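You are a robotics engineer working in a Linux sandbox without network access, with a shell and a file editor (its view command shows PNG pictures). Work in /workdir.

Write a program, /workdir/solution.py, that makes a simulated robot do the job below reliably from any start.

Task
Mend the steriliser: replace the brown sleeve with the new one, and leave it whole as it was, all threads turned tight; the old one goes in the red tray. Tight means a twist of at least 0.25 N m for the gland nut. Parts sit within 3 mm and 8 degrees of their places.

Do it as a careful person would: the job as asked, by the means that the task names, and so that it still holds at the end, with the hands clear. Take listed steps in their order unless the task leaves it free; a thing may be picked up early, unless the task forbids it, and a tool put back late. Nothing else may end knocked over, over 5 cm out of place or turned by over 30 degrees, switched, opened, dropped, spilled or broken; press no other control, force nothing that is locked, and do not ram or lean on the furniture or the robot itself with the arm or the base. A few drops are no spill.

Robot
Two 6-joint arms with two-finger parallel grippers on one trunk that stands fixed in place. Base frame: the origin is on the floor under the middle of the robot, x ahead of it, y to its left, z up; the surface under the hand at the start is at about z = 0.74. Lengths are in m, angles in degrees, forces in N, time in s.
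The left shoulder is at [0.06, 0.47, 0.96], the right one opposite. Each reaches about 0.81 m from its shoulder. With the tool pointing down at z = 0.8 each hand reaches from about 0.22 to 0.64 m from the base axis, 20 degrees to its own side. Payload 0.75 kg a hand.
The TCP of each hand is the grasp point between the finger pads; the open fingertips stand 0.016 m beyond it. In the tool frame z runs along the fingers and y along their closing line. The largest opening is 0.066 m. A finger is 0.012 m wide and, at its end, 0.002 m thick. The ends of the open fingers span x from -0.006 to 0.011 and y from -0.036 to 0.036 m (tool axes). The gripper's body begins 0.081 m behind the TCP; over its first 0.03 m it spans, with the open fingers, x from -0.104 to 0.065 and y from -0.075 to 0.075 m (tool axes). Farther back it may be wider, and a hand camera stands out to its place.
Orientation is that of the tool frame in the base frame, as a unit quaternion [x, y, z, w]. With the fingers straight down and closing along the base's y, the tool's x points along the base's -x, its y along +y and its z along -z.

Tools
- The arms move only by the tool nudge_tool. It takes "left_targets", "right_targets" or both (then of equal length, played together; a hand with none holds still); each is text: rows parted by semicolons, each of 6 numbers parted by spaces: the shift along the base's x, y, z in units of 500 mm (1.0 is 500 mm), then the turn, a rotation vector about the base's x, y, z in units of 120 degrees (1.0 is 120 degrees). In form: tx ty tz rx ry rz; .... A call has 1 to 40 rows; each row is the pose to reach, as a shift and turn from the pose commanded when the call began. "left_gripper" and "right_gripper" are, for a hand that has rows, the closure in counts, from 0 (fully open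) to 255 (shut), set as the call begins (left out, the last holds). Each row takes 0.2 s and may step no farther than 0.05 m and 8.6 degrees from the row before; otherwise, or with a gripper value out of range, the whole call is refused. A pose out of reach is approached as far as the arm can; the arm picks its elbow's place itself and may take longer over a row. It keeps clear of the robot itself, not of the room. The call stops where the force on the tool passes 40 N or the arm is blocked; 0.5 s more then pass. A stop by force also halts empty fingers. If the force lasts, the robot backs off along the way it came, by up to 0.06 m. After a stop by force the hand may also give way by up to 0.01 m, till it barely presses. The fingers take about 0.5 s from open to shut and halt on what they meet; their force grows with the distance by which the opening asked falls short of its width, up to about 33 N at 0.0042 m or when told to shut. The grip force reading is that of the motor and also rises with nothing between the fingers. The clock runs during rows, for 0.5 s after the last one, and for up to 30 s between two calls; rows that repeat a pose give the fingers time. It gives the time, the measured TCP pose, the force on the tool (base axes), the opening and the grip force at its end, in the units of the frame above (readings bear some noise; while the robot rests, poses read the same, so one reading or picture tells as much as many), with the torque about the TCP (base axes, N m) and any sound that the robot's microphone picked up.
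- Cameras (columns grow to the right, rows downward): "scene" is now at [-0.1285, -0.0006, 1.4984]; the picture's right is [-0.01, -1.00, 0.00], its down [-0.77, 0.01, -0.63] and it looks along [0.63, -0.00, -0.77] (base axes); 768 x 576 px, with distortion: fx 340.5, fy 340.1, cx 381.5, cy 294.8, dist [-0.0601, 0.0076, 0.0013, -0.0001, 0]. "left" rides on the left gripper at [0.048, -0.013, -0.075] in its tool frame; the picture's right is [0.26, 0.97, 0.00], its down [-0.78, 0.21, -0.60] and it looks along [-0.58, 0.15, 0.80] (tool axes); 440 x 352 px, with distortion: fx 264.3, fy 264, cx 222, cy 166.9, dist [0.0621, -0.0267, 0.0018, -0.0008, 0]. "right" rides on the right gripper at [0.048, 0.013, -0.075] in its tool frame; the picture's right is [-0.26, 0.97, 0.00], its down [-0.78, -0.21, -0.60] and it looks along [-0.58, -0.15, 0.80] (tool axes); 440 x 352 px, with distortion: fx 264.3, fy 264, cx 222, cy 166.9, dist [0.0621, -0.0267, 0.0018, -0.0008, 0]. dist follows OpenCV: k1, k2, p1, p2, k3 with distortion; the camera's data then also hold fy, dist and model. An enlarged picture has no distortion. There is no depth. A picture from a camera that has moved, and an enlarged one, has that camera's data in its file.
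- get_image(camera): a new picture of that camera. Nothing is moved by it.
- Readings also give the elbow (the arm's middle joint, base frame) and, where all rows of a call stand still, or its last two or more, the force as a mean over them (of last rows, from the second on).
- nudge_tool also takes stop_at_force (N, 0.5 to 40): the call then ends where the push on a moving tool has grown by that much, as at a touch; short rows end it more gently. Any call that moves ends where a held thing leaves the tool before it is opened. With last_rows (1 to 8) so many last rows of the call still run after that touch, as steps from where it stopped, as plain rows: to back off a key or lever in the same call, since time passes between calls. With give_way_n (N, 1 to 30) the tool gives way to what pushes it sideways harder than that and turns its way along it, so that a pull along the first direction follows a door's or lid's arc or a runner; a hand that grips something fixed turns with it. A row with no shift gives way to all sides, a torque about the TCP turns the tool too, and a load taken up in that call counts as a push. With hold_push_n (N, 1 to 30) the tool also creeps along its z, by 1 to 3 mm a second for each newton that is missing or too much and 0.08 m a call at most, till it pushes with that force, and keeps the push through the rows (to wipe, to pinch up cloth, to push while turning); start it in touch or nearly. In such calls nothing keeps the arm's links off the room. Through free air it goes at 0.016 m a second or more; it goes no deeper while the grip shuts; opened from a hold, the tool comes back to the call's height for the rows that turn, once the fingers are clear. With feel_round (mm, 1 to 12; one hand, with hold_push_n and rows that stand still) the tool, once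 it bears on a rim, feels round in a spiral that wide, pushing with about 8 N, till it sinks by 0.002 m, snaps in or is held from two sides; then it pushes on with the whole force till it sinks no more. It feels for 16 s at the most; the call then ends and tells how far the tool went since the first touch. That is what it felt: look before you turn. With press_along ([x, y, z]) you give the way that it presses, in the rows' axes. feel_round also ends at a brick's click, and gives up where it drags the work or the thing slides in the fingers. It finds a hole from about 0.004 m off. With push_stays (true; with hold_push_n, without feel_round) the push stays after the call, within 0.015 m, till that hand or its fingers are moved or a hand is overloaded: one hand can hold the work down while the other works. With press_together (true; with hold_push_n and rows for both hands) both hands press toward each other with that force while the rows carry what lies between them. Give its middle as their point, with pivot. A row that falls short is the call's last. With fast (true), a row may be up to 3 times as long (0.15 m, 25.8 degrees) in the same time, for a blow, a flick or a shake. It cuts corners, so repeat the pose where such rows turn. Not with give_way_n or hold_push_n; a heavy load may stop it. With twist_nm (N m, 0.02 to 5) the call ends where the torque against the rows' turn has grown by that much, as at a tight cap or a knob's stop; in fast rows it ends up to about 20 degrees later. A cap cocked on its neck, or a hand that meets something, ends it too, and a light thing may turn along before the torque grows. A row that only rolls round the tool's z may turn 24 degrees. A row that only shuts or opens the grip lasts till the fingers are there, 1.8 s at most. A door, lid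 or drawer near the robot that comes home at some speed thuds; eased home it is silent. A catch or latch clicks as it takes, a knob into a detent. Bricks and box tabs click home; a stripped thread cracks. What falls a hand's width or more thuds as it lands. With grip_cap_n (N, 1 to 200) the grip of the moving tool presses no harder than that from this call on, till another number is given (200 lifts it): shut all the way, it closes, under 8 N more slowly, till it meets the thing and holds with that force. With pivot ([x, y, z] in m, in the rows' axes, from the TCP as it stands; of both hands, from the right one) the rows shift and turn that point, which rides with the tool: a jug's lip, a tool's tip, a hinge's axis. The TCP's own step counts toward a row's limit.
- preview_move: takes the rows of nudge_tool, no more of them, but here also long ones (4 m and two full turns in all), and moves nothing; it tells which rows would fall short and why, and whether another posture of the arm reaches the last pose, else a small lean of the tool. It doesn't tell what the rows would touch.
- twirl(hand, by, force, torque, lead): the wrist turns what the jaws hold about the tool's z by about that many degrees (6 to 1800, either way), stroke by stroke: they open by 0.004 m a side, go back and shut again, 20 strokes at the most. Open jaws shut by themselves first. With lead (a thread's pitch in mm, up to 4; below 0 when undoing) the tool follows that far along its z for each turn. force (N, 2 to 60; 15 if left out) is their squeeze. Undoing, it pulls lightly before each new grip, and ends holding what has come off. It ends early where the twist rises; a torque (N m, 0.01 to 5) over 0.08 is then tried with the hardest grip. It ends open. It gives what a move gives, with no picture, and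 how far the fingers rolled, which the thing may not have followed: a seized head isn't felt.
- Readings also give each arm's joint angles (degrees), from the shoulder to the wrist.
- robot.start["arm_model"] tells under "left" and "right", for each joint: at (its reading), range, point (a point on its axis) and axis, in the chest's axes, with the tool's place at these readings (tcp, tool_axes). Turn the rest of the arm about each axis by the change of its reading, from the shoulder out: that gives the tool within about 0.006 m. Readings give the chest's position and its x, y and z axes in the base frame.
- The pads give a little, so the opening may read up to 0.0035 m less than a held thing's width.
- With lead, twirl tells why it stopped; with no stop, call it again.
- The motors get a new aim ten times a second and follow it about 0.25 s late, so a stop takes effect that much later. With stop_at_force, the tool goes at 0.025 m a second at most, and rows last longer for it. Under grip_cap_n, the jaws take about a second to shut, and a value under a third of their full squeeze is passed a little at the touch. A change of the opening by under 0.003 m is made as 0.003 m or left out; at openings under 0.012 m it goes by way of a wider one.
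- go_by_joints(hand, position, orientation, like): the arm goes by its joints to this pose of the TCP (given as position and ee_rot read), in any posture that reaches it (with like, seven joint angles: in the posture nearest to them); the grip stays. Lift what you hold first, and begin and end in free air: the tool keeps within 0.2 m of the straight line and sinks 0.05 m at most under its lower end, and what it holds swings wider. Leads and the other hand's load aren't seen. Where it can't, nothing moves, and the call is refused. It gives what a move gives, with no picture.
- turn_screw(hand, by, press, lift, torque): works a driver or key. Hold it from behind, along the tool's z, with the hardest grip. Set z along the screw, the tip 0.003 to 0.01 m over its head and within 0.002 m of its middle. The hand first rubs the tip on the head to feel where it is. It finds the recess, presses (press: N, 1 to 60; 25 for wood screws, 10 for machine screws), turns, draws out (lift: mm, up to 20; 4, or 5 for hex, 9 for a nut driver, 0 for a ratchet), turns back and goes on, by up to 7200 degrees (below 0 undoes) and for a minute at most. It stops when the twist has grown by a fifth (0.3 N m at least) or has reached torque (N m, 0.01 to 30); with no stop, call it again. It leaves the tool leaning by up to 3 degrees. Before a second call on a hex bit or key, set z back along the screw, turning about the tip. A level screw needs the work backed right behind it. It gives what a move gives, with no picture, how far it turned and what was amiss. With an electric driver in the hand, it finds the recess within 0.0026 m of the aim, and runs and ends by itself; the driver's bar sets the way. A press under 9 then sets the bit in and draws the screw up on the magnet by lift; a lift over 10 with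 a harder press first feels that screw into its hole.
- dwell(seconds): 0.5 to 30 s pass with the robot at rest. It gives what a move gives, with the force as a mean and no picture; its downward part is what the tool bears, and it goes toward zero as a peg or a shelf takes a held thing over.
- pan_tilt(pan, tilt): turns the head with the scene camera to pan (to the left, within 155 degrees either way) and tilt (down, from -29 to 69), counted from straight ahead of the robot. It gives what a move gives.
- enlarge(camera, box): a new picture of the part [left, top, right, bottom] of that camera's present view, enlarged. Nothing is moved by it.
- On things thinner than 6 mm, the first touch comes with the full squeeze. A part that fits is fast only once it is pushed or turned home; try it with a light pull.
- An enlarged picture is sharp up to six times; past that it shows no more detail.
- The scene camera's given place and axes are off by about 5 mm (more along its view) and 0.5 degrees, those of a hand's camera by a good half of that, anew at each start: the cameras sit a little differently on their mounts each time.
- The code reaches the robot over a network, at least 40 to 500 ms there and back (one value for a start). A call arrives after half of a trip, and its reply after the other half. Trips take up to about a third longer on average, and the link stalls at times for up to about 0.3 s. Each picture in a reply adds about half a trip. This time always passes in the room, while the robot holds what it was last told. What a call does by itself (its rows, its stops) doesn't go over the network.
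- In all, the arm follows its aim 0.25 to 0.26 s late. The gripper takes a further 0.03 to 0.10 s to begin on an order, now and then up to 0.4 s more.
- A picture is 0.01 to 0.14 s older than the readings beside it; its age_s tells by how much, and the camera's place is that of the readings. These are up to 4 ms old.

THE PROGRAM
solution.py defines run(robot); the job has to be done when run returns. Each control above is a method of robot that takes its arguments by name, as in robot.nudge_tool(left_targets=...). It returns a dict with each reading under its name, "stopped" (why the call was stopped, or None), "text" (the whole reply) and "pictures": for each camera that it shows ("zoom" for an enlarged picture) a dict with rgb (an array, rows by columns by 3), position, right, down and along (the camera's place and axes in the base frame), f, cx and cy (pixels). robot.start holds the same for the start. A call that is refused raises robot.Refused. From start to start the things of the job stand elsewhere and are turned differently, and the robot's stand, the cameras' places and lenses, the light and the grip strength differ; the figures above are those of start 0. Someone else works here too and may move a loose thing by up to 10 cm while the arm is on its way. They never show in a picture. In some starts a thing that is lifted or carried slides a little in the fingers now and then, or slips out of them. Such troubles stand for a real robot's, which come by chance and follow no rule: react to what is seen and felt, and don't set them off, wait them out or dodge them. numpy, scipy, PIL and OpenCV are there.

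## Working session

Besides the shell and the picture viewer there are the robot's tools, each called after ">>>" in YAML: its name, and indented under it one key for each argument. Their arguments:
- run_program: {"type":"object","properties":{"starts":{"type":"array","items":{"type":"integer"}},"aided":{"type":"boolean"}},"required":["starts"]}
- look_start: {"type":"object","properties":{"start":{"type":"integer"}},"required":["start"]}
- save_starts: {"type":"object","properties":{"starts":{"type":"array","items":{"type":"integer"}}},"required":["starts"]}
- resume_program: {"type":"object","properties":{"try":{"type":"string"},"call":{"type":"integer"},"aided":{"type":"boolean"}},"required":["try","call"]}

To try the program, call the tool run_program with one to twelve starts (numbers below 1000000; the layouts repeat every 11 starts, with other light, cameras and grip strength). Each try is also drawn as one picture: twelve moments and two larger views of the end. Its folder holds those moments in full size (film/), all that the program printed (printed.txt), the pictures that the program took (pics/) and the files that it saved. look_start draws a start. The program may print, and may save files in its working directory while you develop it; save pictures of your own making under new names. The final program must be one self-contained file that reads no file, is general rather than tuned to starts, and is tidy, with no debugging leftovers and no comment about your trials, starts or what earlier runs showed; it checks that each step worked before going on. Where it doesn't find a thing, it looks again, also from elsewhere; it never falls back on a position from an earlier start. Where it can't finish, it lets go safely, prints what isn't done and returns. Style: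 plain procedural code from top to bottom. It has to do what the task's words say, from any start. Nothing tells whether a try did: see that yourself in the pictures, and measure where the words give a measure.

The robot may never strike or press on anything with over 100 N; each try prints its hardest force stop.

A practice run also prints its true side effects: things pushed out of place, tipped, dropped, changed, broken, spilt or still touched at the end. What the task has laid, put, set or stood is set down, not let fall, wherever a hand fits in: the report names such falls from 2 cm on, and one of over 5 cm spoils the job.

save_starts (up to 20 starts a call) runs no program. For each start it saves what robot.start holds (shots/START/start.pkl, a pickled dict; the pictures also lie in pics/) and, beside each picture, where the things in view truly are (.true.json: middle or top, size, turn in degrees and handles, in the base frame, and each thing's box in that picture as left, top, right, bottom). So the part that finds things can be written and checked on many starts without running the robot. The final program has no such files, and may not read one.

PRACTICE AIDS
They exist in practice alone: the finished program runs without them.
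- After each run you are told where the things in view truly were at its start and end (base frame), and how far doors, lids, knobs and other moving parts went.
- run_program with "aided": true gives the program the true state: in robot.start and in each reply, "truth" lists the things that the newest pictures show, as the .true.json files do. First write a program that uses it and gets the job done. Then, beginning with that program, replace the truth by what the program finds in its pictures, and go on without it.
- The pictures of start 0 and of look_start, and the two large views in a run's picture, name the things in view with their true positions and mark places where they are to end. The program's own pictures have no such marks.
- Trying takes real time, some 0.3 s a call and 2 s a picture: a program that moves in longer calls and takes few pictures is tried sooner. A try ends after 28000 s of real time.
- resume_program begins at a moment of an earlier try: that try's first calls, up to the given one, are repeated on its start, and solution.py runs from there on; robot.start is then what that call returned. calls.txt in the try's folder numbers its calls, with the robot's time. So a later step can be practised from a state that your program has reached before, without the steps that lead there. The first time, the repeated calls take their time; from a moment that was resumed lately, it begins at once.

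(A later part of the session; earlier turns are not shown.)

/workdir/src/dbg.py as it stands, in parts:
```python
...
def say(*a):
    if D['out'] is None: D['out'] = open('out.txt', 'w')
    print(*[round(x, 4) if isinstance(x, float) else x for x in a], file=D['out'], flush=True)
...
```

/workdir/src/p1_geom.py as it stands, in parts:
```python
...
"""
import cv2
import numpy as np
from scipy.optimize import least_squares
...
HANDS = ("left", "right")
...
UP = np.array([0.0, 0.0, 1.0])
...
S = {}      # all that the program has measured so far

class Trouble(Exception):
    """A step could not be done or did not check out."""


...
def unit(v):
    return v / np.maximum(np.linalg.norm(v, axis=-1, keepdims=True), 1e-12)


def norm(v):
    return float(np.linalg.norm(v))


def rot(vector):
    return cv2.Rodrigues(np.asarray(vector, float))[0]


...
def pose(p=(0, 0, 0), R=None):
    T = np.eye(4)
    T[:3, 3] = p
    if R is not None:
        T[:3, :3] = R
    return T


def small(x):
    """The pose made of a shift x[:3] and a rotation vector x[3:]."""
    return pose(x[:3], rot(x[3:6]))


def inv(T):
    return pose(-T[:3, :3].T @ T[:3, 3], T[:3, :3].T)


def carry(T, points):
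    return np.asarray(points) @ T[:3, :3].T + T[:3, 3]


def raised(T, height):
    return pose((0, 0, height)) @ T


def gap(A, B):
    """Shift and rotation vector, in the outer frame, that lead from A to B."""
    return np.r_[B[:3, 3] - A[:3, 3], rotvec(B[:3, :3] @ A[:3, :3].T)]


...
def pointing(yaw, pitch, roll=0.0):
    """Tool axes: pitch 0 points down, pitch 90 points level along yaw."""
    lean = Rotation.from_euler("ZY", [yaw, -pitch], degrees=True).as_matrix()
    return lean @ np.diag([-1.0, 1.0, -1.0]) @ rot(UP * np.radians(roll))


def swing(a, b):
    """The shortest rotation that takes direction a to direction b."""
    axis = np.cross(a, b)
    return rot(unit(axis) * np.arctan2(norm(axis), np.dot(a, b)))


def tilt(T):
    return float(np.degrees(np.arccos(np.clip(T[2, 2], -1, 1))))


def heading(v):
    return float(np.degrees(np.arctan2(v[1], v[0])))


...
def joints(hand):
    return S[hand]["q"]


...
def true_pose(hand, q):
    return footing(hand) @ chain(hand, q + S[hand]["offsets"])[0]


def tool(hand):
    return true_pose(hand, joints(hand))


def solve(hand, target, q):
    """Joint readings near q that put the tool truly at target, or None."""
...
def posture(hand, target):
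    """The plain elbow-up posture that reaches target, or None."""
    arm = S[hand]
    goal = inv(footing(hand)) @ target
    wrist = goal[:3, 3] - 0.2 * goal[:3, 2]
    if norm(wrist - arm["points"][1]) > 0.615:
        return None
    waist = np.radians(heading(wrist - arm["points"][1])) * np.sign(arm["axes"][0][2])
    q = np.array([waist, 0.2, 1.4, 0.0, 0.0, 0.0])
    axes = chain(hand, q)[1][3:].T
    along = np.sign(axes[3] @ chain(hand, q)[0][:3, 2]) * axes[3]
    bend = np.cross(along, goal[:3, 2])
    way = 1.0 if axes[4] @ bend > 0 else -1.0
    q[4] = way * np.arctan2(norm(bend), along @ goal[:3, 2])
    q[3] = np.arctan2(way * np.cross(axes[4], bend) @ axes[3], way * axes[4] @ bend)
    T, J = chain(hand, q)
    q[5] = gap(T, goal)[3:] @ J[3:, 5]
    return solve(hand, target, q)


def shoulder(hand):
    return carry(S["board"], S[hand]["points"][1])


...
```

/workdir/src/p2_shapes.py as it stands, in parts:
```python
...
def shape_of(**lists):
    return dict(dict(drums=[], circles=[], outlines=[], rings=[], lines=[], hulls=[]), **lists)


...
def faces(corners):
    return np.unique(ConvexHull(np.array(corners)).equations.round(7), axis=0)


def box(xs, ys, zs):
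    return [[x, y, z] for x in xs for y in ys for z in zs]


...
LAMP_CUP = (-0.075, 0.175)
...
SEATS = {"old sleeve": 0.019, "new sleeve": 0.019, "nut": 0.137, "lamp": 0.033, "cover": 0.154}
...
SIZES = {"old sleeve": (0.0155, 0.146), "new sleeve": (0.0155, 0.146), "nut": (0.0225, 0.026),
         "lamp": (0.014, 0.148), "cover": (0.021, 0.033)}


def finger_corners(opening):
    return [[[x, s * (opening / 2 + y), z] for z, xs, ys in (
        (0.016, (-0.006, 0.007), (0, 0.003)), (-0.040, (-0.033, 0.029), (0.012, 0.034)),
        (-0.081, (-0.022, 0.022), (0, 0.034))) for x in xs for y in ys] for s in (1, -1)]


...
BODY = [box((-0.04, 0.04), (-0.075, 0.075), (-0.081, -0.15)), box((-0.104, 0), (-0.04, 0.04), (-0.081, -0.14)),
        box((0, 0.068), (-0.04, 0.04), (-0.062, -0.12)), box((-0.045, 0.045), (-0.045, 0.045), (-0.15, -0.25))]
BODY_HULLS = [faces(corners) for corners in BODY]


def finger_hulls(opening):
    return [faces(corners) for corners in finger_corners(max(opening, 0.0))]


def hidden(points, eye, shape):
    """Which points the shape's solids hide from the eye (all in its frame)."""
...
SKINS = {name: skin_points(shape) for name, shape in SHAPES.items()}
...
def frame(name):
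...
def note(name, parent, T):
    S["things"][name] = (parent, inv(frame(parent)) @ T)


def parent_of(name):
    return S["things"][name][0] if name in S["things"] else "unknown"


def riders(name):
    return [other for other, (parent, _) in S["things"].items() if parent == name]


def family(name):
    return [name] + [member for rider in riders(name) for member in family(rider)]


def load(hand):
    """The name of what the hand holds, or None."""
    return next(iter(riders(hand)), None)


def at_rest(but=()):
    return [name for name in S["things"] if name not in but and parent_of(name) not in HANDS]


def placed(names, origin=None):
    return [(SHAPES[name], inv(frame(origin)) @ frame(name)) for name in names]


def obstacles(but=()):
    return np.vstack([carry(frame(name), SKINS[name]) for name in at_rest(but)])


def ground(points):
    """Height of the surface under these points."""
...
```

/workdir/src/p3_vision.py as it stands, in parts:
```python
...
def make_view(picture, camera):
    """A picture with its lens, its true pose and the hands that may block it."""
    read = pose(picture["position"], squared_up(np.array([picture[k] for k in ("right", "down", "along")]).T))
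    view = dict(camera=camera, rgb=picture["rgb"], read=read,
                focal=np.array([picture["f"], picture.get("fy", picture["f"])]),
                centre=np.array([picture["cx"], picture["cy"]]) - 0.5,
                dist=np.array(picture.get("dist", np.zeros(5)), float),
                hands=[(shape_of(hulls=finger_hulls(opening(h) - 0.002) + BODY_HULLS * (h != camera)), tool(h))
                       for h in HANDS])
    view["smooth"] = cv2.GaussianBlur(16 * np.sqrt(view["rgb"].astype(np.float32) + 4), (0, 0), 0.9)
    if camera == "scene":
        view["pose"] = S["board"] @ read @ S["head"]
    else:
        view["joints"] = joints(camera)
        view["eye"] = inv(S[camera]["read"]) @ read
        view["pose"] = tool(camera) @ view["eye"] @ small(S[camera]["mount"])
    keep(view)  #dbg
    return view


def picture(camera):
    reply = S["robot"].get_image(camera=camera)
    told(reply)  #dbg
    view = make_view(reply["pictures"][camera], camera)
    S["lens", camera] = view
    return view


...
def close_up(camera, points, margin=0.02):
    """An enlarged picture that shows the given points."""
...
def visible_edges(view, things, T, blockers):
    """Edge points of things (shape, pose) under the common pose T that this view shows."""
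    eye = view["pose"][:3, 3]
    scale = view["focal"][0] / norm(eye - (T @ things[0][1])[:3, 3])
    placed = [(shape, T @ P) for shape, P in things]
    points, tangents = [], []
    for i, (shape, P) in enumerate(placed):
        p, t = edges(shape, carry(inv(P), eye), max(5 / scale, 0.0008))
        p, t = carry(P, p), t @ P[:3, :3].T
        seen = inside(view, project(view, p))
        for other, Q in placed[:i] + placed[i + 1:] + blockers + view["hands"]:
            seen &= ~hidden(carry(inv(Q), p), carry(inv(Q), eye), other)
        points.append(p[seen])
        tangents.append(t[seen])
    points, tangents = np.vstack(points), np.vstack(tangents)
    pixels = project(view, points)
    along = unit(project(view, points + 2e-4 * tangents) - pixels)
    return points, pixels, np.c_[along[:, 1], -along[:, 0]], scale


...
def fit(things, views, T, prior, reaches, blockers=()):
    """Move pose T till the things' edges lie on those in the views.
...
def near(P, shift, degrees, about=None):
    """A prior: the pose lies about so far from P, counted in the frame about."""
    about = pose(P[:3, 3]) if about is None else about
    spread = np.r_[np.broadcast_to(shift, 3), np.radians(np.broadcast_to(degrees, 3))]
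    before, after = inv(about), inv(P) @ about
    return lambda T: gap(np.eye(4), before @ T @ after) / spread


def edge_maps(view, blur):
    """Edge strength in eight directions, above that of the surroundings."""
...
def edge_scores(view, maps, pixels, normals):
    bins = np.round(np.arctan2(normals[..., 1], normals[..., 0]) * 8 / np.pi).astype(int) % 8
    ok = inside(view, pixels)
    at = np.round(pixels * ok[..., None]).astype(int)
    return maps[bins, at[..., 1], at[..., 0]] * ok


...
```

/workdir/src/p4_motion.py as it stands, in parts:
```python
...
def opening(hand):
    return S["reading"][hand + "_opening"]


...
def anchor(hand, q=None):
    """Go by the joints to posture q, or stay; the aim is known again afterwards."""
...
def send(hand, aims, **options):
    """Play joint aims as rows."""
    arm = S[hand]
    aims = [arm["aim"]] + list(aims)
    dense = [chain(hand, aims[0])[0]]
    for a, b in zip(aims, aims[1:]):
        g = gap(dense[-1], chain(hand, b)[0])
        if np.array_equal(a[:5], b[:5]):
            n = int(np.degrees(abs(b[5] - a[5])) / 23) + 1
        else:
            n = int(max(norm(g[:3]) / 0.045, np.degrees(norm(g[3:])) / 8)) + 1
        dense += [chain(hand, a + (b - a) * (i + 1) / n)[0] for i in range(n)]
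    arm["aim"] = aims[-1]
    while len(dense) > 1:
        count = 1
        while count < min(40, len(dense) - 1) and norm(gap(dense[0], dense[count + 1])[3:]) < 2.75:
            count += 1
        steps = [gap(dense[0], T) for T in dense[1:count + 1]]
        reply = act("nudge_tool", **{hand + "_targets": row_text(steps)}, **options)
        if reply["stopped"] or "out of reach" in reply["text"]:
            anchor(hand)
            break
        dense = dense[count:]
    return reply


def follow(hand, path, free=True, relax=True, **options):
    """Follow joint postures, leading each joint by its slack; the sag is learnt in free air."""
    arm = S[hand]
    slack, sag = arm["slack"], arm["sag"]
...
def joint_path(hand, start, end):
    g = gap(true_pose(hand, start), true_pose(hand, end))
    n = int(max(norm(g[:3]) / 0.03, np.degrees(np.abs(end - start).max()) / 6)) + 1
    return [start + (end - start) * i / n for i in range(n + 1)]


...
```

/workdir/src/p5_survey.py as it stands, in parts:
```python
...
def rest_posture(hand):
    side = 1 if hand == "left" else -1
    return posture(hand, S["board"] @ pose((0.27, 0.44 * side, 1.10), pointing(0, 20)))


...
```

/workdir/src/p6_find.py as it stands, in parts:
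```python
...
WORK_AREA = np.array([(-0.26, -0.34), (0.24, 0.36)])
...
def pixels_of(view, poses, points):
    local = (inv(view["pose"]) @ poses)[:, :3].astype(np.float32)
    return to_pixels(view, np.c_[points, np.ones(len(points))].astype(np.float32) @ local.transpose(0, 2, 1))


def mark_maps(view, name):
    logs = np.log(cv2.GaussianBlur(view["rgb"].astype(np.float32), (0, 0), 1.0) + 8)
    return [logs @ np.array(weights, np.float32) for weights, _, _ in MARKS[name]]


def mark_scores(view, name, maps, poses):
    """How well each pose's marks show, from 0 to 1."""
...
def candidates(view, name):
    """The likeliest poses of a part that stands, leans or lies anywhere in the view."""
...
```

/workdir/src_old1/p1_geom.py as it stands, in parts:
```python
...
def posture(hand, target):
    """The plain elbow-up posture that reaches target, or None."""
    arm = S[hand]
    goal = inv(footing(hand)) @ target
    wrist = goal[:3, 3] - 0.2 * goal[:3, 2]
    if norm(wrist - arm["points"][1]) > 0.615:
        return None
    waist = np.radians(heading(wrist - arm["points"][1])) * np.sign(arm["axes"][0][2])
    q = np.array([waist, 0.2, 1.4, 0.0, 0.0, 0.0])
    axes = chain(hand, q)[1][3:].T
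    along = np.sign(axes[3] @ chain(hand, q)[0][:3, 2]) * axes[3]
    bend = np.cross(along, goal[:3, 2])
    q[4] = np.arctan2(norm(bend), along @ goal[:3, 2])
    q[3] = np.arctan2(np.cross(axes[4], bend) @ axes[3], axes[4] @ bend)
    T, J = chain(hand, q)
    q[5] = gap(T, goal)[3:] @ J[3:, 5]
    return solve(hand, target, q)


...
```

```bash
cd /workdir; python3 - <<'E'
p='src/p1_geom.py'; s=open(p).read()
s=s.replace('''class Trouble(Exception):
    """A step could not be done or did not check out."""
''','''class Trouble(Exception):
    """A step did not work or did not check out."""
''')
s=s.replace('''    way = 1.0 if axes[4] @ bend > 0 else -1.0
    q[4] = way * np.arctan2(norm(bend), along @ goal[:3, 2])
    q[3] = np.arctan2(way * np.cross(axes[4], bend) @ axes[3], way * axes[4] @ bend)
''','''    q[4] = np.arctan2(norm(bend), along @ goal[:3, 2])
    q[3] = np.arctan2(np.cross(axes[4], bend) @ axes[3], axes[4] @ bend)
''')
s=s.replace('''    """The plain elbow-up posture that reaches target, or None."""''','''    """The posture with the elbow up and the wrist bent forward that reaches target, or None."""''')
s=s.replace('''def gap(A, B):''','''def backed(T, distance):
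    return T @ pose((0, 0, -distance))


def spun(T, degrees):
    return T @ pose(R=rot(UP * np.radians(degrees)))


def gap(A, B):''')
s=s.replace('''def tilt(T):''','''def laid_along(T, P):
    """Pose P, turned about its own axis so as to differ least from T."""
    return pose(P[:3, 3], swing(T[:3, 2], P[:3, 2]) @ T[:3, :3])


def tilt(T):''')
s=s.replace("import cv2\n","from functools import lru_cache\nfrom itertools import product\n\nimport cv2\n",1)
open(p,'w').write(s)

p='src/p2_shapes.py'; s=open(p).read()
s=s.replace('''def finger_hulls(opening):
    return [faces(corners) for corners in finger_corners(max(opening, 0.0))]
''','''HAND_SKIN = np.vstack([np.random.default_rng(0).dirichlet([0.15] * len(corners), 80) @ corners
                       for corners in BODY + finger_corners(0.05)])


@lru_cache(None)
def finger_hulls(opening):
    return [faces(corners) for corners in finger_corners(max(opening, 0.0))]
'''.replace("HAND_SKIN","HAND_SKIN",1))
s=s.replace("BODY_HULLS = [faces(corners) for corners in BODY]\n\n\nHAND_SKIN","BODY_HULLS = [faces(corners) for corners in BODY]\nHAND_SKIN")
s=s.replace('''def load(hand):''','''def other(hand):
    return HANDS[1 - HANDS.index(hand)]


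def load(hand):''')
s=s.replace("return [other for other, (parent, _) in S[\"things\"].items() if parent == name]","return [rider for rider, (parent, _) in S[\"things\"].items() if parent == name]")
s=s.replace('''def obstacles(but=()):
    return np.vstack([carry(frame(name), SKINS[name]) for name in at_rest(but)])
''','''def obstacles(but=(), hands=()):
    return np.vstack([carry(frame(name), SKINS[name]) for name in at_rest(but)]
                     + [carry(tool(hand), HAND_SKIN) for hand in hands]
                     + [carry(frame(name), SKINS[name]) for hand in hands for name in riders(hand)])


def ends(name, P=None):
    return carry(frame(name) if P is None else P, [(0, 0, 0), (0, 0, SIZES[name][1])])
''')
s=s.replace('''"lamp": (0.014, 0.148), "cover": (0.021, 0.033)}''','''"lamp": (0.014, 0.148), "cover": (0.021, 0.033), "chamber": (0.065, 0.187), "tray": (0.11, 0.03)}''')
s+='''

def hand_room(T, width, points):
    """How far a hand at T keeps off the points and the ground; the fingers may come 8 mm closer."""
    local, rooms = carry(inv(T), points), []
    for hulls, corners, spare in ((finger_hulls(width), finger_corners(width), 0.008), (BODY_HULLS, BODY, 0)):
        corners = carry(T, np.vstack(corners))
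        rooms += [(local @ planes[:, :3].T + planes[:, 3]).max(1).min() + spare for planes in hulls]
        rooms.append((corners[:, 2] - ground(corners)).min() + spare)
    return min(rooms)


def part_room(name, P, points):
    """How far a part at P keeps off the points."""
    (radius, length), local = SIZES[name], carry(inv(P), points)
    return np.maximum(np.hypot(*local[:, :2].T) - radius, np.abs(local[:, 2] - length / 2) - length / 2).min()
'''
open(p,'w').write(s)

p='src/p3_vision.py'; s=open(p).read()
s=s.replace("finger_hulls(opening(h) - 0.002)","finger_hulls(round(opening(h) - 0.002, 3))")
s=s.replace("for other, Q in placed[:i]","for solid, Q in placed[:i]").replace("carry(inv(Q), eye), other)","carry(inv(Q), eye), solid)")
s=s.replace('''    placed = [(shape, T @ P) for shape, P in things]
    points, tangents = [], []
    for i, (shape, P) in enumerate(placed):''','''    things = [(shape, T @ P) for shape, P in things]
    points, tangents = [], []
    for i, (shape, P) in enumerate(things):''').replace("in placed[:i] + placed[i + 1:]","in things[:i] + things[i + 1:]")
open(p,'w').write(s)

p='src/p4_motion.py'; s=open(p).read()
s=s.replace('''        if reply["stopped"] or "out of reach" in reply["text"]:
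            anchor(hand)
            break
''','''        if reply["stopped"] or "out of reach" in reply["text"]:
            anchor(hand)
            break
''')
s=s.replace('''        dense = dense[count:]
    return reply
''','''        dense = dense[count:]
    name = load(hand)
    if name and opening(hand) < GRIPS[name]["width"] / 2:
        S["things"][name] = (None, pose(frame(name)[:3, 3] * (1, 1, 0)))
        raise Trouble("the %s slipped out of the fingers" % name)
    return reply
''')
s+='''

def strain(q):
    """How awkward a posture is: near full stretch, a straight wrist or a joint's end."""
    if q is None or q[2] < np.radians(20) or q[4] < np.radians(18):
        return np.inf
    q = np.degrees(q)
    over = np.array([42 - q[2], 38 - q[4], q[4] - 105, abs(q[3]) - 135, abs(q[5]) - 135]).clip(0) / 12
    return float(over @ over + (q[3] / 100) ** 2 + (q[5] / 150) ** 2)


def eased(hand, T, q, most=20, point=None):
    """The posture near q for pose T, leant about the point as little as the arm's reach allows."""
    point = T[:3, 3] if point is None else point
    axis = np.cross(unit((point - shoulder(hand)) * (1, 1, 0)), UP)
    for lean in range(0, most + 1, 4):
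        found = solve(hand, pose(point, rot(axis * np.radians(lean))) @ pose(-point) @ T, q)
        if strain(found) < np.inf and (found[2] > np.radians(26) or lean + 4 > most):
            return found
    return None


def room_along(hand, path):
    """The room that the hand and its load have at each posture of a path."""
    points, name, rooms = obstacles(hands=[other(hand)]), load(hand), []
    for q in path:
        T = true_pose(hand, q)
        rooms.append(hand_room(T, round(opening(hand), 3), points))
        if name:
            P = T @ S["things"][name][1]
            rooms[-1] = min(rooms[-1], part_room(name, P, points), (ends(name, P)[:, 2] - ground(ends(name, P))).min())
    return np.array(rooms)


def travel(hand, goal):
    """Go to a posture by the lowest way that keeps clear of all known things."""
    start, ways = joints(hand), []
    if np.abs(goal - start).max() < np.radians(3):
        return
    heights = (0, 0.04, 0.08, 0.13, 0.18, 0.24)
    above = [[eased(hand, raised(true_pose(hand, q), h), q, 32) if h else q for h in heights] for q in (start, goal)]
    for i, j in sorted(product(range(len(heights)), repeat=2), key=sum):
        stops = [start, above[0][i], above[1][j], goal]
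        if any(q is None for q in stops):
            continue
        legs = [joint_path(hand, a, b) for a, b in zip(stops, stops[1:]) if a is not b]
        probes = [a + (b - a) * k / 3 for leg in legs for a, b in zip(leg, leg[1:]) for k in range(3)] + [goal]
        rooms, places = room_along(hand, probes), np.array([true_pose(hand, q)[:2, 3] for q in probes])
        needs = [rooms[k] - 0.004 + 0.4 * np.linalg.norm(places - places[k], axis=1) for k in (0, -1)]
        ways.append(((rooms - np.minimum(np.minimum(*needs), 0.03)).min(), sum(legs, [])))
        if ways[-1][0] >= 0:
            break
    spare, path = max(ways, key=lambda way: way[0])
    say("travel", hand, len(ways), spare, len(path))  #dbg
    if spare < -0.02:
        raise Trouble("the %s arm has no clear way" % hand)
    if follow(hand, path)["stopped"]:
        raise Trouble("the %s arm was stopped on its way" % hand)


def rest(hand):
    travel(hand, rest_posture(hand))
'''
open(p,'w').write(s)

p='src/p6_find.py'; s=open(p).read()
s+='''

def middle_of(name):
    return frame(name) @ pose(UP * SIZES[name][1] / 2)


def match(name, views, shift, degrees, about=None):
    """Where a thing fits the views best, about so far from where it is believed to be.

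    Returns that pose and the share of the thing's edges that show there.
    """
    P, things = frame(name), placed(family(name), name)
    blockers = placed([thing for thing in S["things"] if thing not in family(name)])
    about = pose(middle_of(name)[:3, 3]) if about is None else about
    spread = np.r_[np.broadcast_to(shift, 3), np.radians(np.broadcast_to(degrees, 3))]
    looks = []
    for view in views:
        points, _, normals, scale = visible_edges(view, things, P, blockers)
        every = len(points) // 200 + 1
        if len(points) > 5:
            maps = edge_maps(view, max(1.5, scale * (0.0006 + spread[:3].max() / 25)))
            looks.append((view, maps, carry(inv(about), points[::every]), normals[None, ::every]))
    if not looks:
        return P, 0.0
    random, best = np.random.default_rng(0), np.zeros((1, 6))
    for share, count in ((1, 8000), (0.3, 3000), (0.1, 1500)):
        x = np.vstack([best, best[random.integers(len(best), size=count)] + share * random.normal(0, spread, (count, 6))])
        poses = np.tile(np.eye(4), (len(x), 1, 1))
        poses[:, :3] = np.dstack([Rotation.from_rotvec(x[:, 3:]).as_matrix(), x[:, :3]])
        scores = sum(edge_scores(view, maps, pixels_of(view, about @ poses, points), normals).mean(1)
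                     for view, maps, points, normals in looks)
        best = x[np.argsort(-scores * np.exp(-0.01 * ((x / spread) ** 2).sum(1)))[:20]]
    start = about @ small(best[0]) @ inv(about) @ P
    T, share = fit(things, views, start, near(P, shift, degrees, about), (0.003, 0.002, 0.0012), blockers)
    say("match", name, [view["id"] for view in views], round(share, 2), "moved", gap(P, T) * ([1000] * 3 + [57.3] * 3), err(name, T))  #dbg
    return T, share


def shows(name, view, P):
    """How well a part's marks show at pose P, from 0 to 1."""
    to_eye = carry(inv(P), view["pose"][:3, 3])
    return float(mark_scores(view, name, mark_maps(view, name), spun(P, heading(to_eye))[None])[0])


def register(view):
    """Correct a hand camera's pose by the chamber in its picture."""
    T, share = match("chamber", [view], 0.002, 0.15)
    if share > 0.3:
        view["pose"] = frame("chamber") @ inv(T) @ view["pose"]
    return view


def watch(hand, point, keep_off=()):
    """Bring a hand's camera to where it sees the point from the side."""
    points, options = np.vstack([obstacles(hands=[other(hand)])] + list(keep_off)), []
    solids = placed(at_rest(["new sleeve"])) + [(shape_of(hulls=BODY_HULLS + finger_hulls(0.04)), tool(other(hand)))]
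    for turn, pitch, distance in product(range(30, 151, 15), (35, 20, 5), (0.27, 0.34)):
        T = pose(point, pointing(turn if hand == "right" else -turn, pitch))
        T = T @ pose((0.6 * distance - 0.048, 0, 0.075 - 0.8 * distance))
        q, eye = posture(hand, T), carry(T, (0.048, 0, -0.075))
        if strain(q) < np.inf and T[2, 3] > 0.12 and hand_room(T, 0.066, points) > 0.035:
            front = point + 0.04 * unit(eye - point) + np.array([(0, 0, 0), (0, 0, 0.02), (0, 0, -0.02)])
            blocked = np.any([hidden(carry(inv(P), front), carry(inv(P), eye), shape) for shape, P in solids], 0)
            options.append((strain(q) + 3 * blocked.sum() + ((turn - 85) / 25) ** 2 + (35 - pitch) / 15 + 10 * distance, q))
    if options:
        travel(hand, min(options, key=lambda option: option[0])[1])
    return bool(options)


def confirm(name, views, loose=False):
    """Check that a part at rest is where it is believed to be, and sharpen that."""
    if parent_of(name) == "chamber":
        T, share = match(name, views, (0.0005, 0.0005, 0.004), 0.5)
    elif loose:
        T, share = match(name, views, (0.008, 0.008, 0.005), 6)
    else:
        T, share = match(name, views, (0.004, 0.004, 0.001), 2.5)
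    marks = max(shows(name, view, T) for view in views)
    say("confirm", name, share, marks)  #dbg
    found = share > 0.35 and (marks > 0.15 or parent_of(name) == "chamber")
    if found:
        note(name, parent_of(name), T)
    return found


def search(name):
    """Look all over the work area for a part, from the head and then from the hands."""
    for camera, point in (("scene", 0), ("left", (0.03, 0.1, 0.05)), ("right", (0.03, -0.08, 0.05)),
                          ("left", (-0.1, 0.2, 0.05)), ("right", (-0.1, -0.2, 0.05)), ("scene", 0)):
        S["things"].pop(name, None)
        for hand in HANDS:
            rest(hand)
        if camera != "scene" and not look_down(camera, point):
            continue
        view = close_up(camera, box(*WORK_AREA.T, (0.03,))) if camera == "scene" else picture(camera)
        tried = []
        for P in candidates(view, name):
            if any(norm(ends(name, P)[1] - top) < 0.015 for top in tried):
                continue
            tried.append(ends(name, P)[1])
            note(name, "board", P)
            views = [close_up(camera, ends(name), 0.03)]
            if not confirm(name, views, loose=True):
                continue
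            hand = "left" if P[1, 3] > -0.06 else "right"
            if camera != "scene":
                views.append(close_up("scene", ends(name), 0.03))
            elif look_down(hand, middle_of(name)[:3, 3]):
                views.append(close_up(hand, ends(name), 0.03))
            if confirm(name, views, loose=True) and min(shows(name, v, frame(name)) for v in views[:1]) > 0.15:
                return
            rest(hand)
    S["things"].pop(name, None)
    raise Trouble("the %s was not found" % name)


def look_down(hand, point):
    """Bring a hand's camera to see the point from above and from its own side."""
    for turn, pitch in product((70, 50, 90, 30), (15, 30)):
        T = pose(point, pointing(turn if hand == "right" else -turn, pitch)) @ pose((0.15, 0, -0.2))
        q = posture(hand, raised(T, max(0.26 - T[2, 3], 0)))
        if strain(q) < 4:
            travel(hand, q)
            return True
    return False


def locate_fixture(name):
    """Measure the chamber or the tray, which may have been pushed elsewhere."""
    for shift in (0.003, 0.05, 0.08):
        if shift > 0.01:
            for hand in HANDS:
                rest(hand)
            T, share = match(name, [close_up("scene", ends(name), 0.22)], (shift, shift, 1e-4), (0.01, 0.01, 10))
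            if share < 0.3:
                continue
            note(name, "board", T)
        corners = carry(frame(name), SKINS[name])
        T, share = match(name, [close_up("scene", np.vstack([corners, ends(name)]), 0.01)], (0.003, 0.003, 1e-4), (0.01, 0.01, 3))
        if share > 0.4:
            note(name, "board", T)
            return
    raise Trouble("the %s was not found" % name)


def locate(name):
    """Find a part: where it was last, where it belongs, or anywhere."""
    guesses = [S["things"][name]] if name in S["things"] else []
    if name in S["in play"]:
        guesses.append(("chamber", pose(UP * SEATS[name])))
    if name == "lamp":
        guesses.append(("board", IN_CUP))
    for guess in guesses:
        S["things"][name] = guess
        if confirm(name, [close_up("scene", ends(name), 0.025)]):
            return
    search(name)
'''
open(p,'w').write(s)

p='src/p2_shapes.py'; s=open(p).read()
s=s.replace('''

def finger_corners''','''IN_CUP = pose(LAMP_CUP + (0.003,))
# How each part is held: its width, the opening beforehand, the height of the pads on it,
# how far beyond the TCP that is, and the angles between fingers and axis, the best first.
SLEEVE_GRIP = dict(width=0.0215, open=0.045, height=0.140, depth=0.007, angles=(40, 30, 50, 60, 75, 90))
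GRIPS = {"old sleeve": SLEEVE_GRIP, "new sleeve": SLEEVE_GRIP,
         "lamp": dict(width=0.0266, open=0.05, height=0.140, depth=0.009, angles=(40, 30, 50, 60, 75, 90)),
         "nut": dict(width=0.044, open=0.064, height=0.010, depth=0.007, angles=(0, 20, 35)),
         "cover": dict(width=0.0405, open=0.064, height=0.017, depth=0.005, angles=(10, 0, 20, 35))}


def finger_corners''',1)
open(p,'w').write(s)
E
grep -n "TRUE lamp tube" runs/025_start2/out.txt | head -3; grep -n "TRUE" runs/025_start2/out.txt | head -8;  sed -n 1,40p runs/008_start2/out.txt | cut -c1-170 | sed -n 18,34p
```

```text
7:      TRUE lamp tube [-75. 175.  74.] [0.028, 0.028, 0.148] yaw -74.0 tilt 0 [0.75, 0.898]
16:      TRUE lamp tube [-74. 175.  75.] [0.028, 0.028, 0.148] yaw -74.0 tilt 0 [0.75, 0.899]
18:      TRUE lamp tube [-74. 178. 270.] [0.028, 0.028, 0.148] yaw -69.0 tilt 0 [0.946, 1.094]
3:      TRUE gland nut [  2.   2. 150.] [0.046, 0.046, 0.026] yaw 90.0 tilt 0 [0.887, 0.913]
4:      TRUE lamp chamber [ 2.  2. 72.] [0.13, 0.1, 0.145] yaw -93.0 tilt 0 [0.75, 0.895]
7:      TRUE lamp tube [-75. 175.  74.] [0.028, 0.028, 0.148] yaw -74.0 tilt 0 [0.75, 0.898]
16:      TRUE lamp tube [-74. 175.  75.] [0.028, 0.028, 0.148] yaw -74.0 tilt 0 [0.75, 0.899]
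18:      TRUE lamp tube [-74. 178. 270.] [0.028, 0.028, 0.148] yaw -69.0 tilt 0 [0.946, 1.094]
20:      TRUE lamp tube [  2.   1. 255.] [0.028, 0.028, 0.148] yaw -85.0 tilt 1 [0.931, 1.08]
21:      TRUE gland nut [  2.   2. 150.] [0.046, 0.046, 0.026] yaw 90.0 tilt 0 [0.887, 0.913]
24:      TRUE lamp tube [  2.   2. 246.] [0.028, 0.028, 0.148] yaw -85.0 tilt 1 [0.922, 1.071]
  #55 t139 nudge_ l  p [ -0.2   0.7 176. ] F [3.5, -2.5, 1.5] Tz 0.01 o 0.0659 0.0
settle left [ 0.23 -0.71 -0.03 -0.41 -0.1   0.17]
  #56 t141 nudge_ l  p [ -1.1  -0.9 174.2] F [4.0, -3.6, 0.6] Tz 0.0 o 0.0659 0.1
  #58 t144 nudge_ l {'left_gripper': 255, 'grip_cap_n': 200} p [ -1.4  -1.1 173.9] F [3.7, -2.9, 3.8] Tz 0.01 o 0.0405 27.0
      TRUE new sleeve [102. 107.  73.] [0.031, 0.031, 0.146] yaw 131.0 tilt 0 [0.75, 0.896]
      TRUE gland nut [  0.   0. 150.] [0.046, 0.046, 0.026] yaw -90.0 tilt 0 [0.887, 0.913]
      TRUE lamp cover [  0.   0. 171.] [0.042, 0.042, 0.033] yaw -90.0 tilt 0 [0.904, 0.937]
      TRUE lamp chamber [ 0.  0. 72.] [0.13, 0.1, 0.145] yaw -90.0 tilt 0 [0.75, 0.895]
  #60 t147 nudge_ l  p [ -1.8  -0.5 180.4] F [-1.1, 0.4, -2.7] Tz 0.01 o 0.0405 27.0 heard: pop
      TRUE new sleeve [102. 107.  73.] [0.031, 0.031, 0.146] yaw 131.0 tilt 0 [0.75, 0.896]
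      TRUE gland nut [  0.   0. 150.] [0.046, 0.046, 0.026] yaw -90.0 tilt 0 [0.887, 0.913]
      TRUE lamp cover [  0.   1. 177.] [0.042, 0.042, 0.033] yaw -90.0 tilt 1 [0.911, 0.944]
      TRUE lamp chamber [ 0.  0. 72.] [0.13, 0.1, 0.145] yaw -90.0 tilt 0 [0.75, 0.895]
  #62 t151 nudge_ l  p [ -0.9  -0.9 191.5] F [-0.4, -0.1, -3.9] Tz 0.0 o 0.0405 27.0
      TRUE new sleeve [102. 107.  73.] [0.031, 0.031, 0.146] yaw 131.0 tilt 0 [0.75, 0.896]
      TRUE gland nut [  0.   0. 150.] [0.046, 0.046, 0.026] yaw -90.0 tilt 0 [0.887, 0.913]
      TRUE lamp cover [  0.   0. 188.] [0.042, 0.042, 0.033] yaw -90.0 tilt 1 [0.921, 0.955]
```

```bash
cd /workdir; grep -l "Tz -0.[1-4]" runs/*/out.txt; for r in 010 011 017; do echo == $r; grep -v "TRUE\|^settle" runs/${r}_start2/out.txt | cut -c1-150 | tail -42; done; sed -n '/^def run/,$p' runs/017_start2/solution.py | cut -c1-200
```

```text
runs/021_start2/out.txt
runs/022_start2/out.txt
== 010
4.00 times; it has an f, cx and cy of its own
[39.  31.1 76.7 -0.4 75.1 77.3] [-175.  175.] [ 0.01 -0.    1.  ] [-0.01  0.   -1.  ]
  #126 t358 nudge_ l  p [ -3.4   2.5 147.7] F [-4.8, 4.1, -0.7] Tz 0.0 o 0.0657 0.1
[38.4 31.2 75.8  1.1 76.4  3.8]
  #127 t360 nudge_ l {'left_gripper': 255, 'grip_cap_n': 200} p [ -3.1   1.9 147.8] F [-4.1, 2.3, 2.0] Tz 0.01 o 0.0439 26.9
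  #128 t363 nudge_ l  p [ -3.1   2.1 146.5] F [-5.2, 3.0, -0.1] Tz -0.06 o 0.0426 23.4 left hand out of reach, approached as far as the arm can: row 9
[ 38.3  32.7  73.6   1.5  79.  175.1]
  #129 t365 nudge_ l  p [ -3.8   2.9 146.5] F [-4.9, 1.9, -6.7] Tz 0.0 o 0.0426 23.2
  #131 t367 nudge_ l  p [ -3.6   2.9 146.4] F [-2.2, 0.7, 3.8] Tz -0.03 o 0.0426 23.3
  #132 t370 nudge_ l {'left_gripper': 0, 'grip_cap_n': 200} p [ -3.3   3.4 146.4] F [0.2, -0.6, 0.3] Tz -0.05 o 0.0659 0.1
  #133 t374 nudge_ l  p [ -1.9   3.8 136.2] F [5.8, -5.1, -0.9] Tz 0.01 o 0.0659 0.1
  #134 t376 nudge_ l {'left_gripper': 255, 'grip_cap_n': 200} p [ -2.3   3.2 135.3] F [5.0, -5.2, 0.1] Tz -0.06 o 0.0486 27.4
  #135 t380 nudge_ l  p [ -3.7  -2.7 141.7] F [-0.9, 1.6, -1.0] Tz -0.03 o 0.0 21.5 stopped in row 13 (left hand): the held thing left the tool; the c
[ 38.4  36.5  68.    2.4  84.8 123.7]
  #136 t382 nudge_ l  p [ -5.   -1.7 144.2] F [-1.2, 1.0, -1.6] Tz 0.0 o 0.0 21.4
  #138 t384 nudge_ l  p [ -3.5  -2.9 144.2] F [3.3, -3.2, 1.4] Tz 0.02 o 0.0 21.0
  #139 t386 nudge_ l {'left_gripper': 0, 'grip_cap_n': 200} p [ -3.3  -2.6 144.1] F [-0.7, -0.3, -0.2] Tz 0.03 o 0.0659 0.0
  #140 t390 nudge_ l  p [ -3.7  -3.5 141.5] F [4.5, -3.0, 1.0] Tz 0.0 o 0.0659 0.0
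  #141 t392 nudge_ l {'left_gripper': 255, 'grip_cap_n': 200} p [ -3.9  -3.4 140.1] F [2.3, -2.0, -0.8] Tz -0.02 o 0.0 20.1
  #142 t396 nudge_ l  p [ -3.8  -1.9 133.2] F [6.2, -5.3, 0.3] Tz 0.01 o 0.0 20.1
[ 38.2  39.4  64.9   2.6  88.3 122.8]
  #143 t398 nudge_ l  p [ -5.3  -0.8 135.6] F [0.6, 0.4, -2.9] Tz -0.05 o 0.0 20.1
  #145 t400 nudge_ l  p [ -4.2  -1.8 136. ] F [4.6, -3.8, -0.4] Tz 0.0 o 0.0 20.0
  #146 t403 nudge_ l {'left_gripper': 0, 'grip_cap_n': 200} p [ -5.3  -1.  136.6] F [-2.4, 1.5, 2.5] Tz 0.18 o 0.0648 0.0
  #147 t407 nudge_ l  p [ -3.8  -2.4 134.1] F [6.9, -5.7, -0.8] Tz 0.0 o 0.0655 0.1
CHECKPOINT off 147
== 011
time: 264.6
left_position: [0.4358, 0.167, 0.8959]
left_ee_rot: [0.334, 0.942, 0.01, -0.019]
left_ft_force: [-2.5, 3.1, 0.1]
left_mean force: [-2.46, 2.05, -0.8]
left_torque: [-0.07, -0.13, -0.01]
left_opening: 0.0657
left_grip_force: 0.0
left_joint angles: [39.0, 31.0, 0.0, 76.8, -0.3, 74.8, 0.0]
left_elbow: [0.2199, 0.3411, 1.1872]
right_position: [0.4333, -0.0381, 0.9474]
right_ee_rot: [0.693, -0.651, -0.208, -0.227]
right_ft_force: [0.8, 0.6, 0.4]
right_mean force: [-0.06, 0.04, 0.0]
right_torque: [0.0, 0.01, -0.02]
right_opening: 0.0659
right_grip_force: 0.1
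right_joint angles: [40.2, 29.4, 0.0, 76.7, 33.4, 53.6, -68.8]
right_elbow: [0.2121, -0.3409, 1.1921]
chest position: [-0.0, -0.0001, 0.9598]
chest axes: [[1.0, 0.0, 0.0], [0.0, 1.0, 0.0], [0.0, 0.0, 1.0]]
head pan, tilt: [15.9, 47.7]
  #122 t336 twirl l {'by': -1400, 'force': 30, 'lead': -2} p [ -1.6   2.2 166.2] F [-2.6, 2.5, -1.3] Tz -0.03 o 0.0655 0.1 fingers rolled: -690.0 stro
[ 38.8  29.8  74.5  -0.2  78.2 151.8]
CHECKPOINT off 123
  #124 t339 nudge_ l {'left_gripper': 255, 'grip_cap_n': 200} p [ -1.5   2.2 166.4] F [-3.2, 1.8, -0.3] Tz -0.01 o 0.0445 26.8
  #125 t342 nudge_ l  p [ -4.2   4.4 189.1] F [-1.4, 0.8, -19.2] Tz 0.02 o 0.0445 26.7
  #128 t347 nudge_ l  p [-41.3  -8.4 170.5] F [-2.0, 1.8, 2.2] Tz -0.07 o 0.0445 26.9 stops so far: 1 stopped in row 12 (left hand): the arm was block
  #129 t351 nudge_ l  p [-83.  -11.8 123.5] F [-5.8, 0.4, -1.9] Tz -0.08 o 0.0 20.4 stops so far: 1 stopped in row 11 (left hand): the held thing left
  #130 t360 nudge_ l  p [-100.1  -13.1   76.5] F [0.8, -1.2, 1.9] Tz 0.0 o 0.0 21.0 stops so far: 1
  #131 t368 nudge_ l  p [-122.7  -16.3   31. ] F [0.9, -0.8, -0.2] Tz 0.01 o 0.0 20.8 stops so far: 1
  #132 t370 nudge_ l {'left_gripper': 0, 'grip_cap_n': 200} p [-122.5  -16.4   31.1] F [-0.7, 0.8, 0.8] Tz 0.03 o 0.0659 0.0 stops so far: 1
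  #133 t372 nudge_ l  p [-129.6  -18.4   79.9] F [0.1, -0.9, -0.9] Tz 0.06 o 0.0659 0.2 stops so far: 1
  #135 t376 nudge_ l  p [-129.   -24.5  244.5] F [3.6, -3.6, 1.3] Tz -0.01 o 0.0659 0.1 stops so far: 1
CHECKPOINT bare 137
== 017
  #128 t278 nudge_ l {'left_gripper': 255, 'grip_cap_n': 200} p [  0.4  -1.6 154.6] F [-4.5, 2.2, -1.6] Tz 0.11 o 0.0446 26.7
  #129 t280 nudge_ l  p [ -0.   -1.2 155.1] F [-1.3, 1.0, 5.4] Tz -0.09 o 0.0446 26.3
  #130 t282 nudge_ l  p [ -0.1  -3.3 156. ] F [1.2, -2.4, 0.1] Tz -0.04 o 0.0446 27.2
  #131 t283 nudge_ l  p [  0.9  -2.9 156.3] F [3.5, -4.0, 2.2] Tz -0.05 o 0.0446 26.7
  #133 t286 nudge_ l {'left_gripper': 23, 'grip_cap_n': 200} p [  1.2  -2.5 156.4] F [0.0, 1.8, -1.4] Tz 0.01 o 0.0597 0.1
  #134 t289 nudge_ l  p [  1.2  -2.3 156.3] F [1.2, -0.5, -1.3] Tz -0.02 o 0.0597 0.0
  #135 t291 nudge_ l  p [  1.4  -1.8 156.4] F [0.8, -0.7, -0.9] Tz -0.02 o 0.0597 0.0
  #136 t292 nudge_ l  p [  1.1  -2.1 156.5] F [-1.4, 0.2, 0.0] Tz -0.02 o 0.0597 0.1
  #137 t295 nudge_ l {'left_gripper': 255, 'grip_cap_n': 200} p [  1.   -2.2 156.5] F [0.2, -0.2, 0.0] Tz 0.02 o 0.045 26.8
  #138 t297 nudge_ l  p [ -0.   -1.3 157.1] F [-4.4, 3.3, 2.1] Tz -0.04 o 0.0448 26.9
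  #139 t299 nudge_ l  p [  0.2  -2.7 157.8] F [-0.4, -0.9, 2.2] Tz -0.07 o 0.0448 26.6
  #140 t301 nudge_ l  p [  0.8  -2.6 157.9] F [-0.4, -0.6, 5.2] Tz 0.0 o 0.0448 26.5
  #142 t303 nudge_ l {'left_gripper': 23, 'grip_cap_n': 200} p [  1.1  -2.9 157.9] F [2.1, -1.6, 0.4] Tz 0.0 o 0.0599 0.0
  #143 t306 nudge_ l  p [  0.7  -3.1 157.9] F [2.5, -2.4, 1.1] Tz 0.03 o 0.0599 0.1
  #144 t308 nudge_ l  p [  0.7  -2.5 157.9] F [2.0, -1.3, 0.5] Tz 0.0 o 0.0599 0.1
  #145 t310 nudge_ l  p [  1.1  -2.1 157.8] F [-1.6, 1.0, -0.1] Tz 0.03 o 0.0599 0.1
  #146 t312 nudge_ l {'left_gripper': 255, 'grip_cap_n': 200} p [  1.3  -2.4 157.9] F [-0.7, 0.8, -1.0] Tz 0.0 o 0.0446 27.8
  #147 t314 nudge_ l  p [  0.2  -1.1 158.4] F [-5.5, 3.4, 0.6] Tz -0.05 o 0.0446 26.8
  #148 t317 nudge_ l  p [ -0.   -3.1 159.2] F [1.6, -2.1, 7.2] Tz -0.02 o 0.0446 27.0
  #149 t318 nudge_ l  p [  0.8  -3.1 159.5] F [-1.4, -0.8, 0.5] Tz -0.01 o 0.0446 27.1
  #151 t321 nudge_ l  p [ -0.8  -1.6 162.4] F [-6.5, 4.4, -20.8] Tz -0.04 o 0.0445 26.9
  #152 t323 nudge_ l  p [ -1.2  -1.5 160.1] F [-3.1, 3.2, 5.4] Tz 0.05 o 0.0445 27.0
  #153 t325 nudge_ l {'left_gripper': 23, 'grip_cap_n': 200} p [ -1.3  -1.2 160.1] F [1.0, 0.1, -0.6] Tz -0.03 o 0.0604 0.1
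  #154 t327 nudge_ l  p [  0.2  -3.5 159.2] F [3.8, -2.7, 0.1] Tz 0.0 o 0.0604 0.0
  #155 t329 nudge_ l  p [ -0.6  -3.3 158.8] F [-1.3, 0.8, -1.4] Tz 0.0 o 0.0604 0.1
  #156 t331 nudge_ l  p [ -0.8  -2.7 158.9] F [0.2, -0.7, 0.1] Tz 0.02 o 0.0604 0.0
  #157 t333 nudge_ l {'left_gripper': 255, 'grip_cap_n': 200} p [  0.1  -1.6 159.2] F [-0.5, 1.6, 0.4] Tz 0.08 o 0.0443 26.7
  #158 t336 nudge_ l  p [ -1.6  -0.3 159.6] F [-5.3, 3.1, 2.4] Tz -0.02 o 0.0443 27.0
  #159 t338 nudge_ l  p [ -1.8  -4.  159.8] F [-1.4, -1.1, -0.3] Tz -0.01 o 0.0443 27.3
  #160 t339 nudge_ l  p [ -0.2  -3.8 160.2] F [2.3, -2.0, -0.3] Tz -0.01 o 0.0443 27.3
  #162 t342 nudge_ l  p [  0.8  -3.4 166.5] F [-0.2, 1.2, -3.3] Tz -0.03 o 0.0443 27.1
CHECKPOINT off 162
  #163 t345 nudge_ l  p [  1.1  -3.6 204.6] F [-1.8, 1.5, -3.2] Tz 0.0 o 0.0443 27.1
  #166 t353 nudge_ l  p [-115.9  -20.6  218.8] F [3.2, -4.9, 0.9] Tz 0.04 o 0.0443 27.3
  #167 t355 nudge_ l  p [-129.9  -20.5  219.5] F [2.7, -3.4, 1.0] Tz 0.0 o 0.0443 27.4
  #168 t358 nudge_ l  p [-131.6  -19.1   33.2] F [-0.4, 0.0, -0.1] Tz -0.02 o 0.0443 27.0
  #169 t361 nudge_ l  p [-128.4  -20.8   17.4] F [0.2, -1.5, 12.1] Tz -0.07 o 0.0443 26.6
  #170 t363 nudge_ l {'left_gripper': 0, 'grip_cap_n': 200} p [-128.3  -20.8   17.5] F [0.3, 1.6, -0.5] Tz 0.03 o 0.0659 0.0
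  #171 t366 nudge_ l  p [-129.8  -21.8   77.6] F [-2.0, 1.7, -2.3] Tz 0.02 o 0.0659 0.0
  #173 t369 nudge_ l  p [-128.3  -17.6  238.2] F [-2.0, 2.1, -1.8] Tz -0.01 o 0.0659 0.0
  #174 t372 nudge_ l  p [-69.8  59.6 219.4] F [-0.1, 0.0, -1.0] Tz 0.03 o 0.0659 0.1
CHECKPOINT bare 177
def run(robot):
    restore(robot,BLOB)
    for h in HANDS: S[h].update(slack=np.radians([0.13, 1.0, 0.35, 0.05, 0.08, 0.1]), sag=np.radians([0,-1,-.5,0,-.2,0]))
    h='left'; yaw=reach_heading(h,(0,0,0))
    anchor(h); T=pose((0,0,0.153),pointing(yaw,0)); settle(h,T)
    for i in range(4):
        roll(h,-160); fingers(h,0); roll(h,160)
        close_up('right',[(0,0,.13),(0,0,.19)]); truth('gland nut','lamp chamber')
        if i>=2:
            here=tool(h); shift(h,(0,0,.008))
            if tool(h)[2,3]-here[2,3]>0.005: break
            glide(h,here,free=False)
        fingers(h,0.06)
    checkpoint('off')
    T=tool(h); glide(h,raised(T,0.04),step=0.005); close_up('right',[(0,0,.13),(0,0,.22)]); picture(h); truth('gland nut','lamp chamber','brown sleeve')
    dz=tool(h)[2,3]-(tc('gland nut')[2]-0.013)
    P=pose((-0.13,-0.02,dz),pointing(reach_heading(h,(-0.13,-0.02,0)),0))
    goto(h,raised(P,0.2)); glide(h,raised(P,0.02),step=.03); glide(h,raised(P,-0.002),step=0.004,free=False)
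    fingers(h,0.066); glide(h,raised(P,0.06)); picture(h); truth('gland nut'); glide(h,raised(P,0.22),step=.04)
    goto(h,pose((-.07,.06,.22),pointing(yaw,10))); close_up(h,[(0,0,.13),(0,0,.17)],0.01)
    close_up('right',[(0,0,.13),(0,0,.17)],0.01); close_up('scene',[(0,0,.1),(0,0,.2)]); truth()
    checkpoint('bare')
```

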